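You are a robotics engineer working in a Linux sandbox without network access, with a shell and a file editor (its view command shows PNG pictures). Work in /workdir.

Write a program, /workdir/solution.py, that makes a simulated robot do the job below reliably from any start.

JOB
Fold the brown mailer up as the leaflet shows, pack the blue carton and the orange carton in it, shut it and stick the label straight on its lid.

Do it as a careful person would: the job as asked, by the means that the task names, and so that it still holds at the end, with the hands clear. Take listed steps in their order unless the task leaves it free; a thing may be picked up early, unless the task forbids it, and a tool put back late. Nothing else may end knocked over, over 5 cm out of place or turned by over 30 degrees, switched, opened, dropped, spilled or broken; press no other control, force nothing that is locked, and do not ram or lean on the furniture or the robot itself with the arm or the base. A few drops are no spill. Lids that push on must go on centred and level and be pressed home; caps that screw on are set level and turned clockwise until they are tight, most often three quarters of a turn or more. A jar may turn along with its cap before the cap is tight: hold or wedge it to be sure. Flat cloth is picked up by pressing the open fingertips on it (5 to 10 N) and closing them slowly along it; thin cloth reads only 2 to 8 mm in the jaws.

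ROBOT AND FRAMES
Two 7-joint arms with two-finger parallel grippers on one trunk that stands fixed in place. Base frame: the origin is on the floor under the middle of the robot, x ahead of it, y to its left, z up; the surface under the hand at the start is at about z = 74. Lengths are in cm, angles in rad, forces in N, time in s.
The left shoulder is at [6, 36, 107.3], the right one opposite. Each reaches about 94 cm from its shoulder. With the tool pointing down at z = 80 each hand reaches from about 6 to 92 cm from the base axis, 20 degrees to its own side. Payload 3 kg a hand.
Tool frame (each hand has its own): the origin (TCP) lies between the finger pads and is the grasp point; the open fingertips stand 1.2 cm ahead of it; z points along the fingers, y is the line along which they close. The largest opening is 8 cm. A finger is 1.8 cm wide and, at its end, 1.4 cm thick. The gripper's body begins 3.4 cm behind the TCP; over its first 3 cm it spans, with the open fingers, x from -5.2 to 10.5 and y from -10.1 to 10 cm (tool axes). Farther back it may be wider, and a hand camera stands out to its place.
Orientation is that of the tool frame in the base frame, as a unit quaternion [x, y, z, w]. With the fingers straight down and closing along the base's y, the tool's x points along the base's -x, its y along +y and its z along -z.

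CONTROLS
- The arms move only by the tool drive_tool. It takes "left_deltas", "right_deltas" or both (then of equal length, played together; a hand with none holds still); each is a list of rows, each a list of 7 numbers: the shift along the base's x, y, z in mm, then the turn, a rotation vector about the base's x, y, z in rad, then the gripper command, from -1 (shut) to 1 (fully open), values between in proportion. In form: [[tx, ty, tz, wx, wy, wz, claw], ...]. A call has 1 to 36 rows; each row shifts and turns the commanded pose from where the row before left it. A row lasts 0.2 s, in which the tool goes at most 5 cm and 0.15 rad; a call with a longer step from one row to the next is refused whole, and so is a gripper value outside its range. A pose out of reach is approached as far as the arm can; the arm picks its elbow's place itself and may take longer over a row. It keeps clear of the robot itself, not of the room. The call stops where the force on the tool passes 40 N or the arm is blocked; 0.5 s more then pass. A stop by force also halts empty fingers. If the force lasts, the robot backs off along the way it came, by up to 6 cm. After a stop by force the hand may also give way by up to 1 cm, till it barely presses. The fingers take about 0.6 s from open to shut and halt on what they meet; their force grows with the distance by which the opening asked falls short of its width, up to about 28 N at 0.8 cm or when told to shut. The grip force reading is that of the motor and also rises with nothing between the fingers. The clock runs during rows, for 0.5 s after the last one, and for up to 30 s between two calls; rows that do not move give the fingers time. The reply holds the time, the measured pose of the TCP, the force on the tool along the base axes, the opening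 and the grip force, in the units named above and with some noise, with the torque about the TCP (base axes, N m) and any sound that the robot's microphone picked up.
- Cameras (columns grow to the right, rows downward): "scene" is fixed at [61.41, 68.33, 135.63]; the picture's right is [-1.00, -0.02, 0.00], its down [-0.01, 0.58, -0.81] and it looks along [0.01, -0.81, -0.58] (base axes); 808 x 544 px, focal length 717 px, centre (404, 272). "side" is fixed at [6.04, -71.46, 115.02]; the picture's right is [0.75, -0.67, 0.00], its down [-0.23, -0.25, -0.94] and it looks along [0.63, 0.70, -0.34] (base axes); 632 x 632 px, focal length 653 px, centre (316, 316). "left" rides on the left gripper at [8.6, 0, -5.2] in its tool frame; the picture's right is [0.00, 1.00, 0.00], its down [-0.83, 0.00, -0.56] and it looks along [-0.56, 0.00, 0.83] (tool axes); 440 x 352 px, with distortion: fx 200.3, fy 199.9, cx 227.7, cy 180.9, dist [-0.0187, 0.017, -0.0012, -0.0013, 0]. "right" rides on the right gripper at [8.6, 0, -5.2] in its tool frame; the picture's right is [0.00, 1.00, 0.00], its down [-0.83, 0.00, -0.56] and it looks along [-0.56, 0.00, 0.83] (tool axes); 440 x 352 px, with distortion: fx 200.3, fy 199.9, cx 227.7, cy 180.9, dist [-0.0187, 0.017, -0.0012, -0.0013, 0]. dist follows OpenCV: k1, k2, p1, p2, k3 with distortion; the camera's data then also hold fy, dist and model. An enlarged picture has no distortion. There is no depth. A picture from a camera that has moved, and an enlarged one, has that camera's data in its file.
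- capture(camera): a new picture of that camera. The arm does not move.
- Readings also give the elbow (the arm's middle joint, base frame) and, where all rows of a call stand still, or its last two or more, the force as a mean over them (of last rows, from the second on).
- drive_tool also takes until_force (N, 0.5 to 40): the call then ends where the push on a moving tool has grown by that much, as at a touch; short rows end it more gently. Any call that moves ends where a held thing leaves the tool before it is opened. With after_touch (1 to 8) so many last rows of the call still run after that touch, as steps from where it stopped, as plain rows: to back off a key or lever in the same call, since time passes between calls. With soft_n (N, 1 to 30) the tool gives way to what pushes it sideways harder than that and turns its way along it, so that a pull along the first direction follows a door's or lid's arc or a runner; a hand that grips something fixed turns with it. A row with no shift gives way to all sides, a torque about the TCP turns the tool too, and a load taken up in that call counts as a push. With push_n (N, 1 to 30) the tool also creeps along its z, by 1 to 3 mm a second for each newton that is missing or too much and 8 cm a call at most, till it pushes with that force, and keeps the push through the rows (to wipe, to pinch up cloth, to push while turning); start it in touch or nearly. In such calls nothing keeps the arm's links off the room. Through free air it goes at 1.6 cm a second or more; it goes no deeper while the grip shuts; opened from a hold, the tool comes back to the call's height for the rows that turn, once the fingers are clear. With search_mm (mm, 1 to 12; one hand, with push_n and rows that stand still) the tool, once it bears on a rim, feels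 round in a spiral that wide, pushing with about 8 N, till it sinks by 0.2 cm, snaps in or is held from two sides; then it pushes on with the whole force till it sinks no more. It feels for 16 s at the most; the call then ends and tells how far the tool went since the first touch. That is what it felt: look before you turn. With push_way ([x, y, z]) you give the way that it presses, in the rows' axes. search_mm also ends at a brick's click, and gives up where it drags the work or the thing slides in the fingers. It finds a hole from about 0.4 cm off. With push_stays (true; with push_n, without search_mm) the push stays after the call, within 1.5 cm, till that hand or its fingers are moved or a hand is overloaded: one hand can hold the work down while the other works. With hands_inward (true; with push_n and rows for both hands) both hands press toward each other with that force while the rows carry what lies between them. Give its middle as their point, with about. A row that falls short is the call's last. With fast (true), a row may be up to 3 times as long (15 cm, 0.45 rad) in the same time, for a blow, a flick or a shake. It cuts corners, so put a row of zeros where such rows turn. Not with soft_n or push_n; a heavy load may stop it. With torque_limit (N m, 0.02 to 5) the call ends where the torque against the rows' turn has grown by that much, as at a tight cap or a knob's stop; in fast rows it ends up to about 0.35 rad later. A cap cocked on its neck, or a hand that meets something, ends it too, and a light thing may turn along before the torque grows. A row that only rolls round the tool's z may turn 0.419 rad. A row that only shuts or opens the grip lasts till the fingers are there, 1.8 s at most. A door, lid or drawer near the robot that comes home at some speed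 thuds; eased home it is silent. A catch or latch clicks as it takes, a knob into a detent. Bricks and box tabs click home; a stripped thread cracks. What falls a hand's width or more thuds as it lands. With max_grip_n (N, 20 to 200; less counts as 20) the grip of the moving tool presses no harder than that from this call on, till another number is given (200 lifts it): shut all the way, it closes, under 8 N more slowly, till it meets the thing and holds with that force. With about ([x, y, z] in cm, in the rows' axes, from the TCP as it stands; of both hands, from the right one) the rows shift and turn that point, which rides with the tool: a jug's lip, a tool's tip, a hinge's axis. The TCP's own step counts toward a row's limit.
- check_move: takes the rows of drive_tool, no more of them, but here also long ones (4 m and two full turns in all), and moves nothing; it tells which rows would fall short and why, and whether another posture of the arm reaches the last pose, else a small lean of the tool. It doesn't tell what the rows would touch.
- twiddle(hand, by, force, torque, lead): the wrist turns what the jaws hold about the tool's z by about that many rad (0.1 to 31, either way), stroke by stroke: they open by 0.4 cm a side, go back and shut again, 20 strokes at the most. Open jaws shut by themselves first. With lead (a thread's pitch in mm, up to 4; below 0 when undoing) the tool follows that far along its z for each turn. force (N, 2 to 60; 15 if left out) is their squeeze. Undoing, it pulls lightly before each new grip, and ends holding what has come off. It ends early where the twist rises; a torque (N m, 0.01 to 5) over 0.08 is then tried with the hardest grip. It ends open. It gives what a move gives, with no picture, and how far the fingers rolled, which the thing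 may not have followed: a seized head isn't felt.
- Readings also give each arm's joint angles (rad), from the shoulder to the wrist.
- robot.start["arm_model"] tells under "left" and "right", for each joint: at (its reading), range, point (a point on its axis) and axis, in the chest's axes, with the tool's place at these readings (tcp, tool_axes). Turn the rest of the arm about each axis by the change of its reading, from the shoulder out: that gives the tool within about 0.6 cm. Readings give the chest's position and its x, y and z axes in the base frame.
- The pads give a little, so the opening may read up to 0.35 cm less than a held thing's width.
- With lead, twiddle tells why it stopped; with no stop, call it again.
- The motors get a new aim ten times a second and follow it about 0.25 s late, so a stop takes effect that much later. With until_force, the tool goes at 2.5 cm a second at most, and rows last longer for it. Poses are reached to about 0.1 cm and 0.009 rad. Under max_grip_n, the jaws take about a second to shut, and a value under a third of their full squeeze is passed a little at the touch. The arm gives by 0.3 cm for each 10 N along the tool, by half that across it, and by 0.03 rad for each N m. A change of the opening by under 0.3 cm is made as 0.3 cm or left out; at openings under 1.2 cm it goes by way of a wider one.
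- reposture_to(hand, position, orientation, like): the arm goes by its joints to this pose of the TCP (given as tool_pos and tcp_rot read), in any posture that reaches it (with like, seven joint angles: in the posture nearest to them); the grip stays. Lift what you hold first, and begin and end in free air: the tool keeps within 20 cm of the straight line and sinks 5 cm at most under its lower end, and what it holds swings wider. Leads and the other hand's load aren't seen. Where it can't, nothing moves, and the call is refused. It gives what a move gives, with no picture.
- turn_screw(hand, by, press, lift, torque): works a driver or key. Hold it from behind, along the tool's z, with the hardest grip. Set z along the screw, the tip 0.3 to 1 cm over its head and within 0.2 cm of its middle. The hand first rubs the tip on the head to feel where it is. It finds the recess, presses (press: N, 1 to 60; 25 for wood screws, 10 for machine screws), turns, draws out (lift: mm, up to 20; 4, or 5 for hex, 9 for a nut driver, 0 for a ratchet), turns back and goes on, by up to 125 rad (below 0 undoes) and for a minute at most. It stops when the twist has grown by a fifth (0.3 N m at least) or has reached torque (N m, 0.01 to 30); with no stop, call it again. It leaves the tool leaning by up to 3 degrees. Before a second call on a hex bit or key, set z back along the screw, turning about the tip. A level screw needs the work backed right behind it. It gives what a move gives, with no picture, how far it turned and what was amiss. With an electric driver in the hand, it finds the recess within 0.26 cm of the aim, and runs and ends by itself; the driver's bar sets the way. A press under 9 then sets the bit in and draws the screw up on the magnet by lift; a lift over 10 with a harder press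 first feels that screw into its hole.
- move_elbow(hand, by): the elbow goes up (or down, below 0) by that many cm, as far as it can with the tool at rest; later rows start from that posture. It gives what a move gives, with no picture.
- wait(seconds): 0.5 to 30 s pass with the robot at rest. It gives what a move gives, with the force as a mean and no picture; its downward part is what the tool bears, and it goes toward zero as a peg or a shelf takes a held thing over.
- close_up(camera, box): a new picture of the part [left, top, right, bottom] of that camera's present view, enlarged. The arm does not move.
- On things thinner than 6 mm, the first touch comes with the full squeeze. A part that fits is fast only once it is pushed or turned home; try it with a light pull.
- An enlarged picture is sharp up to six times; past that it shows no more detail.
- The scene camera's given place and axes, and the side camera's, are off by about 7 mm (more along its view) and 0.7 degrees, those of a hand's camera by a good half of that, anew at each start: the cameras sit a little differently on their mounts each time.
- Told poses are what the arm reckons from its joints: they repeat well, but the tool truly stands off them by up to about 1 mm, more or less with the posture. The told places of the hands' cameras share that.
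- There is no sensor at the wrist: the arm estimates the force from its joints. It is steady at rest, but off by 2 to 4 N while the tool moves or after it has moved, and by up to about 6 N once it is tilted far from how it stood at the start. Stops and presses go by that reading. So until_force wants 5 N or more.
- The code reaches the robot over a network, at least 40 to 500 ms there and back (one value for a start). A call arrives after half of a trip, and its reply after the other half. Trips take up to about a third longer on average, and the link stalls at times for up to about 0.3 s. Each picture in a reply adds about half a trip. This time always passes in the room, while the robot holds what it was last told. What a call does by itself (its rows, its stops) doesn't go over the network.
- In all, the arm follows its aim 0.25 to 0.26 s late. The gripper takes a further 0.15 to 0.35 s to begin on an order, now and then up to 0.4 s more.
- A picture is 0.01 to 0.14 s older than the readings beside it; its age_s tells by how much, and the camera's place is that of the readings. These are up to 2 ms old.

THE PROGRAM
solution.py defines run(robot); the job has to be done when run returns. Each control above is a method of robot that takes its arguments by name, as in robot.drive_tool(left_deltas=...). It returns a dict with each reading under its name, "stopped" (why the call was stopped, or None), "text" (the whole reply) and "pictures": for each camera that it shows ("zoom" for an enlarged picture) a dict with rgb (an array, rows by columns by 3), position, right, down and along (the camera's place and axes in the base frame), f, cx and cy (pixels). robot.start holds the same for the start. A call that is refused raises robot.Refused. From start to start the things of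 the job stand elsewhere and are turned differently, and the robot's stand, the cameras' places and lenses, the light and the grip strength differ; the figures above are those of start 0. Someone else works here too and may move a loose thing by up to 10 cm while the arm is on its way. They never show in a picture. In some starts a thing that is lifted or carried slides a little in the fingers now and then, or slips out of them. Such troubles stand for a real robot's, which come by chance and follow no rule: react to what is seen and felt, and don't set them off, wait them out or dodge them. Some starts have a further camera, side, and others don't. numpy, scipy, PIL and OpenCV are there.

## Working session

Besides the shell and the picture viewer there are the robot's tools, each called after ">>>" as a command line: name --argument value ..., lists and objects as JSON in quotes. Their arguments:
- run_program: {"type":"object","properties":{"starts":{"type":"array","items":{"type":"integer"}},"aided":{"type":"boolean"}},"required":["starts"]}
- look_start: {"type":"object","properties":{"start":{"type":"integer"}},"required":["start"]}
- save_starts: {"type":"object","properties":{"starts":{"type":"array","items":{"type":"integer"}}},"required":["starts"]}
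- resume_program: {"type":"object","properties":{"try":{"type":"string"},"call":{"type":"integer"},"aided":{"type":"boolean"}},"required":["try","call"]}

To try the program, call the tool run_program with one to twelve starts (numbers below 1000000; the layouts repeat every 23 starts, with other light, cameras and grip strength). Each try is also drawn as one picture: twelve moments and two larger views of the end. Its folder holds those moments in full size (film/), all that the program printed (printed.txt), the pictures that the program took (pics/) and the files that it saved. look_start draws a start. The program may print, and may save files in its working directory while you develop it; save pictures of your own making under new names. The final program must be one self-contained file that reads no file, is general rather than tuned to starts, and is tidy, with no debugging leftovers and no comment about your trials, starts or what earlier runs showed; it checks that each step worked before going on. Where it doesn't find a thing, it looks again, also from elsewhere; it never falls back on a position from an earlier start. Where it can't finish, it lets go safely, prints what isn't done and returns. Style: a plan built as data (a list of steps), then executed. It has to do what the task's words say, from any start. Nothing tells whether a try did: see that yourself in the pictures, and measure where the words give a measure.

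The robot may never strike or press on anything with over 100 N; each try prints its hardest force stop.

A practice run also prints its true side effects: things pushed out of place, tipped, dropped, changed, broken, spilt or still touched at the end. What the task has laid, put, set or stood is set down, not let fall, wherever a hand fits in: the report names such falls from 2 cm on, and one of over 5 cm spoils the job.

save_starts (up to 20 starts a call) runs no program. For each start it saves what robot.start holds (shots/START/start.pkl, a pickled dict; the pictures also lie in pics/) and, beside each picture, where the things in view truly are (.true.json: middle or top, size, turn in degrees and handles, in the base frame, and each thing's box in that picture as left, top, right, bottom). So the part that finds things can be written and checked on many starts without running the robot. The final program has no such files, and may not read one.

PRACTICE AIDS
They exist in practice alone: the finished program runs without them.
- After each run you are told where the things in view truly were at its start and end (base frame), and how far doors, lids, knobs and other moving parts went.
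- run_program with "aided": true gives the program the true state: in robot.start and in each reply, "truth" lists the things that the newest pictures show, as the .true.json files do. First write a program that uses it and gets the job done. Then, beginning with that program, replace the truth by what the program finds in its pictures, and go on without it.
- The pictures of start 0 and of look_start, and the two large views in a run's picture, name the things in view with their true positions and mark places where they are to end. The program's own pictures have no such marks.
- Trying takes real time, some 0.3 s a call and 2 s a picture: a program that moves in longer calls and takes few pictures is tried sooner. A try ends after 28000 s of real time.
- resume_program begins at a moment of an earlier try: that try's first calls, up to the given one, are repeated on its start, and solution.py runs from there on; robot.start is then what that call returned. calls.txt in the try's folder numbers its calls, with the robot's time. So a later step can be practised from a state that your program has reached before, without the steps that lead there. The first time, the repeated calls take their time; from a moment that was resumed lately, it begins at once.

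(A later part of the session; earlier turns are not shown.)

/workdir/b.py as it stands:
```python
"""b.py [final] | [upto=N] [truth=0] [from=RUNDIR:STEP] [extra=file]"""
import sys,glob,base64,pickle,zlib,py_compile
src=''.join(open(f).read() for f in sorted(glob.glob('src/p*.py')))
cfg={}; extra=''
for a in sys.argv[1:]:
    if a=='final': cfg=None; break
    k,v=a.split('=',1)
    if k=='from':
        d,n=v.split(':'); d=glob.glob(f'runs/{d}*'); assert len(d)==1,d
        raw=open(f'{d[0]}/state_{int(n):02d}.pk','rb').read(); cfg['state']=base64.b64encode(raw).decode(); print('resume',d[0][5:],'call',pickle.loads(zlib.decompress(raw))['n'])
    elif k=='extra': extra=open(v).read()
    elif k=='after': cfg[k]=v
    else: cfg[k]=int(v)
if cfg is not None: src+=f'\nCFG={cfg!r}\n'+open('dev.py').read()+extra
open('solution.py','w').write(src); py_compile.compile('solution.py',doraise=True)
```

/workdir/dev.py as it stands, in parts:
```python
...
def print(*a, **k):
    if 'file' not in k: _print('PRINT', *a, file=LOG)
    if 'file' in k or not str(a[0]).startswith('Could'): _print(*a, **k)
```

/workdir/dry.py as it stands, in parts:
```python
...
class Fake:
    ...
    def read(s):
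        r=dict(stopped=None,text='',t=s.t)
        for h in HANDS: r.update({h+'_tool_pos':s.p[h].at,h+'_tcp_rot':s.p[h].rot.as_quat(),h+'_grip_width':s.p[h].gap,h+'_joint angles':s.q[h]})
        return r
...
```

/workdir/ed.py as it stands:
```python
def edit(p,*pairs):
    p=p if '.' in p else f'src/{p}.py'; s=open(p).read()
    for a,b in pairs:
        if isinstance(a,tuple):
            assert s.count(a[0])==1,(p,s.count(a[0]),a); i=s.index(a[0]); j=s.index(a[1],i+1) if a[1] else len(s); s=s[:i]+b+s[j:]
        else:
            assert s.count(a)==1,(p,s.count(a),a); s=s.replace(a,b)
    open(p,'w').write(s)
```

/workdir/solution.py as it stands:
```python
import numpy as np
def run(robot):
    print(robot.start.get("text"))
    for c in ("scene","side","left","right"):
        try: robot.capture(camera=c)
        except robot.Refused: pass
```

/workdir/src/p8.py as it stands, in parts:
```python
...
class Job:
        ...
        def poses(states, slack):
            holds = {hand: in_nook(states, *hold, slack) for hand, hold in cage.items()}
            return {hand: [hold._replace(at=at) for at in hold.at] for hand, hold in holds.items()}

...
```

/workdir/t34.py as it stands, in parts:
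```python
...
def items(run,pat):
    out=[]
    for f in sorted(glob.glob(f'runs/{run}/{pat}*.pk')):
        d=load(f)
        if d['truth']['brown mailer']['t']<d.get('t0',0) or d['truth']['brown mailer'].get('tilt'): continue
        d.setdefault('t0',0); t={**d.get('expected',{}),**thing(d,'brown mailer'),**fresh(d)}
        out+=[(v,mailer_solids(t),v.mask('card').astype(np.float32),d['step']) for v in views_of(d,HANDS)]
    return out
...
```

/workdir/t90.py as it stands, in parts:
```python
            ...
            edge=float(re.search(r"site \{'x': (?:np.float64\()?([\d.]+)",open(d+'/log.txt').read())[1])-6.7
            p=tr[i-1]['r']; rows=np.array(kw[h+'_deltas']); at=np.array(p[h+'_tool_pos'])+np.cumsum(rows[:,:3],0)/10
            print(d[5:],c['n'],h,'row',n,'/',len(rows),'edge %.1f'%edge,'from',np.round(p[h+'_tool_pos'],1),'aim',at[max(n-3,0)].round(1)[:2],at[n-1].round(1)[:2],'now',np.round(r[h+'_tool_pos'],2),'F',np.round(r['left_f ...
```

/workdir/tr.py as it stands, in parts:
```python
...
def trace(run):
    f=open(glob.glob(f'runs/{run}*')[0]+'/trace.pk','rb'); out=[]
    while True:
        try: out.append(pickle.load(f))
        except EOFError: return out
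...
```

```bash
cd /workdir && sed -i "s/p=tr\[i-1\]\['r'\]; rows/p=next(t['r'] for t in tr[i-1::-1] if 'left_tool_pos' in t['r']); rows/" t90.py && python3 t90.py | tail -n +11; python3 - <<'E'
import re
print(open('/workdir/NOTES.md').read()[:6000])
E
```

```text
082_start230 46 right row 12 / 12 edge 44.2 from [ 63.  -33.2  94. ] aim [71.1  9.7] [71.1  9.7] now [71.59  8.97 90.29] F [-2.  2. -1.] [-0.  1. -2.] at 40 N
082_start230 55 right row 11 / 12 edge 44.2 from [ 63.  -33.4  94. ] aim [70.3  5.4] [71.1  9.8] now [70.76  6.93 92.35] F [-0. -0.  0.] [-0. -0. -1.] at 40 N
085_start287 51 right row 10 / 20 edge 44.2 from [ 42.8 -20.1  75.3] aim [ 46.7 -21.1] [ 48.5 -22. ] now [ 46.78 -21.26  75.35] F [-1.  2.  1.] [-1. -3.  0.] at 40 N
085_start297 25 right row 36 / 36 edge 49.2 from [ 76.4 -39.9  75.3] aim [ 48.1 -23.1] [ 49.1 -23.6] now [ 48.95 -23.07  75.52] F [-0.  3. -1.] [-0. -2. -0.] at 40 N
088_start292 97 left row 20 / 36 edge 39.2 from [36.9  1.  75.4] aim [50.3  4.4] [52.8  4.3] now [50.32  4.42 75.48] F [-2.  2.  4.] [ 2. -0. -1.] at 40 N
088_start292 115 left row 19 / 29 edge 39.2 from [40.7  3.  75.4] aim [57.8  3.7] [60.3  2.9] now [57.57  3.83 75.46] F [-0. -1.  0.] [ 2. -1.  2.] at 40 N
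088_start294 51 right row 19 / 28 edge 54.2 from [46.5  5.6 75.5] aim [55.6 -6.3] [57.5 -6.8] now [55.7  -6.38 75.54] F [ 2. -2.  1.] [-2.  1.  1.] at 40 N
088_start294 70 right row 14 / 23 edge 54.2 from [45.  -7.4 75.5] aim [55.9 -6.5] [57.7 -7. ] now [56.1  -6.62 75.56] F [ 1. -1. -0.] [-1.  1. -1.] at 40 N
088_start294 91 right row 16 / 22 edge 54.2 from [46.3 -8.  75.4] aim [58.6 -7. ] [60.4 -7.1] now [58.55 -7.01 75.52] F [ 0. -0. -0.] [-2.  1.  1.] at 40 N
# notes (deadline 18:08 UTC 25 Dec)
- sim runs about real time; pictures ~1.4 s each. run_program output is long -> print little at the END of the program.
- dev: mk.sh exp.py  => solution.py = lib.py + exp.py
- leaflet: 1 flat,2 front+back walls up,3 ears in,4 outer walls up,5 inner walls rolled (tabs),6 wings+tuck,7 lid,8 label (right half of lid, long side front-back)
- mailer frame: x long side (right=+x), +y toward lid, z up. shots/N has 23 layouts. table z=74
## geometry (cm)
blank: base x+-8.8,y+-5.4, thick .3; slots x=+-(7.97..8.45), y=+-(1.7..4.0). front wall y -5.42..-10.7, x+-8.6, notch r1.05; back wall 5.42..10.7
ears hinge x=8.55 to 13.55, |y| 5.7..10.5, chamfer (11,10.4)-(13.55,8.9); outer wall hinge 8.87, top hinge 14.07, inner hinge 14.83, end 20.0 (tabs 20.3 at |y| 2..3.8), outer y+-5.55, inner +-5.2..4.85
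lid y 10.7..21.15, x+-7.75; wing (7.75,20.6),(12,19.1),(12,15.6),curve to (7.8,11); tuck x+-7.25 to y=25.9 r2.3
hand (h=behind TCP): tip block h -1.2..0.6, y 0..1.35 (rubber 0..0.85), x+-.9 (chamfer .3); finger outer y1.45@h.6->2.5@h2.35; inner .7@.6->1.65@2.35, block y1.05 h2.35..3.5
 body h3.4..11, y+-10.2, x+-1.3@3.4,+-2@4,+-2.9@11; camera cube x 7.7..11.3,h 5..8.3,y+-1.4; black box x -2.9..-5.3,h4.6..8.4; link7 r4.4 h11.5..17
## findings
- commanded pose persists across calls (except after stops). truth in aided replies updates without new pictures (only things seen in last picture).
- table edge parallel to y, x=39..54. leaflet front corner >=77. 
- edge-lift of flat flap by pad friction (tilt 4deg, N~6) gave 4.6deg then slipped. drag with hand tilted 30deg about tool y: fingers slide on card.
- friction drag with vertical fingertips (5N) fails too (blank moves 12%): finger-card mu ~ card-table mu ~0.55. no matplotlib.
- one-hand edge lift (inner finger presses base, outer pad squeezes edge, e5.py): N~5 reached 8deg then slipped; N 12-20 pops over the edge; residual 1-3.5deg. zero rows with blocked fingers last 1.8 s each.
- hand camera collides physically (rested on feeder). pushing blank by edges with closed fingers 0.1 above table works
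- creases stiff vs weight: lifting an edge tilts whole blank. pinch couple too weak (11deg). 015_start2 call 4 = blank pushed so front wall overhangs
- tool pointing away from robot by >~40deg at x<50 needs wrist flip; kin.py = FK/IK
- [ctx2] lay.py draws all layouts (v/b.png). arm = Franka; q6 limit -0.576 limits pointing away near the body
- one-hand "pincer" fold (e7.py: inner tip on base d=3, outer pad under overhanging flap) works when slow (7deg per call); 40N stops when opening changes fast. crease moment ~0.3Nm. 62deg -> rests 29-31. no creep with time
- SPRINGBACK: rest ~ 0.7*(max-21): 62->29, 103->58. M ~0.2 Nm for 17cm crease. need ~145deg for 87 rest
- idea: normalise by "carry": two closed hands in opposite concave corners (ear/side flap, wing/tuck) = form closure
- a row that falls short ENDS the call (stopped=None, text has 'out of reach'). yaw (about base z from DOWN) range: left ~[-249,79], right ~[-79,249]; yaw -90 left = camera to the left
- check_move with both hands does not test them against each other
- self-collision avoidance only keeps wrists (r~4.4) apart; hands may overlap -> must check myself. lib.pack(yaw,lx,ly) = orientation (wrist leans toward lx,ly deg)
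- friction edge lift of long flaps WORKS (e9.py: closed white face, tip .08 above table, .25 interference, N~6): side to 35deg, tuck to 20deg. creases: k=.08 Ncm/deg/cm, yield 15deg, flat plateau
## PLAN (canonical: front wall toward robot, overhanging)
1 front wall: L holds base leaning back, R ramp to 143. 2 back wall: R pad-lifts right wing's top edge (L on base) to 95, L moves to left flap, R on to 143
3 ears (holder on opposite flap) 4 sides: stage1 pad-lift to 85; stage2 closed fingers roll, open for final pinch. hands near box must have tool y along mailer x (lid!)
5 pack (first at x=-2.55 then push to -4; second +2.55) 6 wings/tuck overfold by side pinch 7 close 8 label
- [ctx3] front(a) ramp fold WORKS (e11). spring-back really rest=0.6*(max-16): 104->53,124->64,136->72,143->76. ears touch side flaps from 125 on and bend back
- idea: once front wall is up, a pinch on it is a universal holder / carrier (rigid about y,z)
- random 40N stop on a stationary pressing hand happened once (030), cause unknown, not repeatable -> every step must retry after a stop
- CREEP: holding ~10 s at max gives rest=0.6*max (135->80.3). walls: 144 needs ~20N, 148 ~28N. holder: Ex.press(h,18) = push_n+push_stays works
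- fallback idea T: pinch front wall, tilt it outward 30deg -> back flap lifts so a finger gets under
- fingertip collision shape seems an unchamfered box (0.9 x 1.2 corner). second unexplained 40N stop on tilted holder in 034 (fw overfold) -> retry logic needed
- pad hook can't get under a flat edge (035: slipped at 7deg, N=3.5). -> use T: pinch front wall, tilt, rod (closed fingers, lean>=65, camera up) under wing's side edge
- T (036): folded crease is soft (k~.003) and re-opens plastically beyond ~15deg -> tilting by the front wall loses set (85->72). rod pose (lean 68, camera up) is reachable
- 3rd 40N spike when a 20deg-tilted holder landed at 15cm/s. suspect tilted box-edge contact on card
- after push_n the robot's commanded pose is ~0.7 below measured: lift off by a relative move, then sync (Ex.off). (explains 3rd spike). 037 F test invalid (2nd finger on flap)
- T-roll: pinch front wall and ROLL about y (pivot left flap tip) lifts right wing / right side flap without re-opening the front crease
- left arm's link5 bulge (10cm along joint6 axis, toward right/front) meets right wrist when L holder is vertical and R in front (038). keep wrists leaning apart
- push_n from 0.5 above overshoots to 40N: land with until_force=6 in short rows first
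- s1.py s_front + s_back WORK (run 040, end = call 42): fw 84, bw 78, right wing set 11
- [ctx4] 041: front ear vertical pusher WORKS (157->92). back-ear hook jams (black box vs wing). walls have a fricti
```

```bash
cd /workdir && cat > t91.py <<'E'
import glob,pickle,numpy as np
def load(f):
    out=[]
    with open(f,'rb') as h:
        while True:
            try: out.append(pickle.load(h))
            except Exception: return out
rows=[]
for f in sorted(glob.glob('runs/08[2-9]*/trace.pk')+glob.glob('runs/1*/trace.pk')):
    tr=load(f); felt={}
    for i,c in enumerate(tr):
        if not c['where'] or not c['where'][0].startswith('slide'): felt={}; continue
        kw=c['kw']; r=c['r']
        if 'until_force' in kw:
            h='left' if 'left_deltas' in kw else 'right'
            felt[h]=(tr[i-1]['r'][h+'_tool_pos'][2]-75.2,r[h+'_tool_pos'][2]-75.2,bool(r['stopped']),np.array(tr[i+1]['kw'].get(h+'_deltas',[[0]*7]))[:,2].sum()/10)
        elif len(felt)==2 and 'left_deltas' in kw and 'right_deltas' in kw:
            p=tr[i-1]['r']
            for h in felt: rows.append((f[5:-9],c['n'],h,*felt[h],p[h+'_tool_pos'][2]-75.2,r[h+'_tool_pos'][2]-75.2,h in (r['stopped'] or ''),bool(r['stopped'])))
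            felt={}
print('run n hand | above felt touch up | start end')
for r in rows:
    if not r[5]: print(r[0],r[1],r[2],'%.2f %.2f %d up %.2f | %.2f %.2f'%r[3:9],'STOP' if r[9] else '')
a=np.array([r[3:9] for r in rows if r[5] and not r[10]],float)
print('touch: above,felt,-,up,start,end mean',a.mean(0).round(3),'sd',a.std(0).round(3)); print(np.corrcoef(a[:,[0,1,4,5]].T).round(2))
print(np.percentile(a[:,4],[0,5,50,95,100]),np.percentile(a[:,5],[0,5,50,95,100]))
print([(r[0],r[1],r[2],round(r[4],2),round(r[7],2)) for r in rows if r[5] and r[9]])
E
python3 t91.py
```

```text
run n hand | above felt touch up | start end
082_start220 80 right 0.61 -0.52 0 up 0.72 | 0.21 0.21 
082_start221 91 right 0.58 -0.52 0 up 0.72 | 0.18 0.17 
082_start221 104 left 0.51 -0.55 0 up 0.72 | 0.15 0.13 
082_start222 66 right 0.64 -0.43 0 up 0.72 | 0.23 0.28 
082_start223 66 left 0.55 -0.55 0 up 0.72 | 0.13 0.13 
082_start223 78 left 0.55 -0.56 0 up 0.72 | 0.16 0.18 
082_start224 57 left 0.55 -0.50 0 up 0.72 | 0.19 0.19 
082_start224 69 right 0.51 -0.59 0 up 0.72 | 0.11 0.13 
082_start225 51 right 0.48 -0.60 0 up 0.72 | 0.09 0.09 
082_start227 80 right 0.52 -0.55 0 up 0.72 | 0.11 0.14 
082_start229 37 left 0.51 -0.56 0 up 0.72 | 0.09 0.10 
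083_start248 51 right 0.52 -0.52 0 up 0.72 | 0.10 0.12 
084_start271 51 right 0.62 -0.47 0 up 0.72 | 0.20 0.18 
084_start274 37 left 0.59 -0.42 0 up 0.72 | 0.25 0.30 
084_start276 65 left 0.66 -0.42 0 up 0.72 | 0.22 0.20 
085_start279 51 left 0.61 -0.51 0 up 0.72 | 0.17 0.20 
085_start284 38 left 0.61 -0.57 0 up 0.72 | 0.16 0.16 
085_start285 66 left 0.56 -0.51 0 up 0.72 | 0.18 0.17 
085_start286 37 left 0.52 -0.55 0 up 0.72 | 0.17 0.14 
085_start287 51 right 0.45 -0.62 0 up 0.72 | 0.08 0.15 STOP
085_start297 43 left 0.60 -0.56 0 up 0.72 | 0.23 0.23 
087_start284 38 left 0.58 -0.61 0 up 0.72 | 0.12 0.15 
088_start289 66 right 0.53 -0.55 0 up 0.72 | 0.17 0.14 
088_start289 80 left 0.57 -0.58 0 up 0.72 | 0.13 0.16 
088_start290 66 right 0.62 -0.48 0 up 0.72 | 0.25 0.21 
088_start292 97 left 0.56 -0.44 0 up 0.72 | 0.21 0.28 STOP
088_start293 59 left 0.45 -0.68 0 up 0.72 | 0.04 0.11 
088_start293 71 right 0.61 -0.52 0 up 0.72 | 0.23 0.20 
088_start294 51 right 0.65 -0.41 0 up 0.72 | 0.30 0.34 STOP
088_start294 70 right 0.62 -0.47 0 up 0.72 | 0.32 0.36 STOP
088_start294 91 right 0.56 -0.56 0 up 0.72 | 0.15 0.32 STOP
088_start294 110 right 0.50 -0.54 0 up 0.72 | 0.12 0.09 
088_start296 65 right 0.56 -0.55 0 up 0.72 | 0.20 0.21 
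101_start428 69 right 0.61 -0.49 0 up 0.66 | 0.17 0.17 
101_start429 69 right 0.55 -0.56 0 up 0.73 | 0.17 0.14 
touch: above,felt,-,up,start,end mean [0.575 0.042 1.    0.142 0.157 0.168] sd [0.056 0.034 0.    0.02  0.029 0.039]
[[1.   0.2  0.06 0.07]
 [0.2  1.   0.42 0.21]
 [0.06 0.42 1.   0.55]
 [0.07 0.21 0.55 1.  ]]
[0.09   0.1115 0.15   0.21   0.25  ] [0.04 0.11 0.17 0.23 0.29]
[('085_start297', 25, 'right', -0.01, 0.09), ('088_start292', 115, 'left', -0.02, 0.2)]
```

```bash
cd /workdir && python3 - <<'E'
from ed import edit
edit('p8',('''for hand, way in poses(route, 0.2).items()}, 8)''','''for hand, way in poses(route, 0.2).items()}, 2.5, until_force=20)'''))
E
python3 b.py upto=4 scene=0
```

```text
(no output)
```

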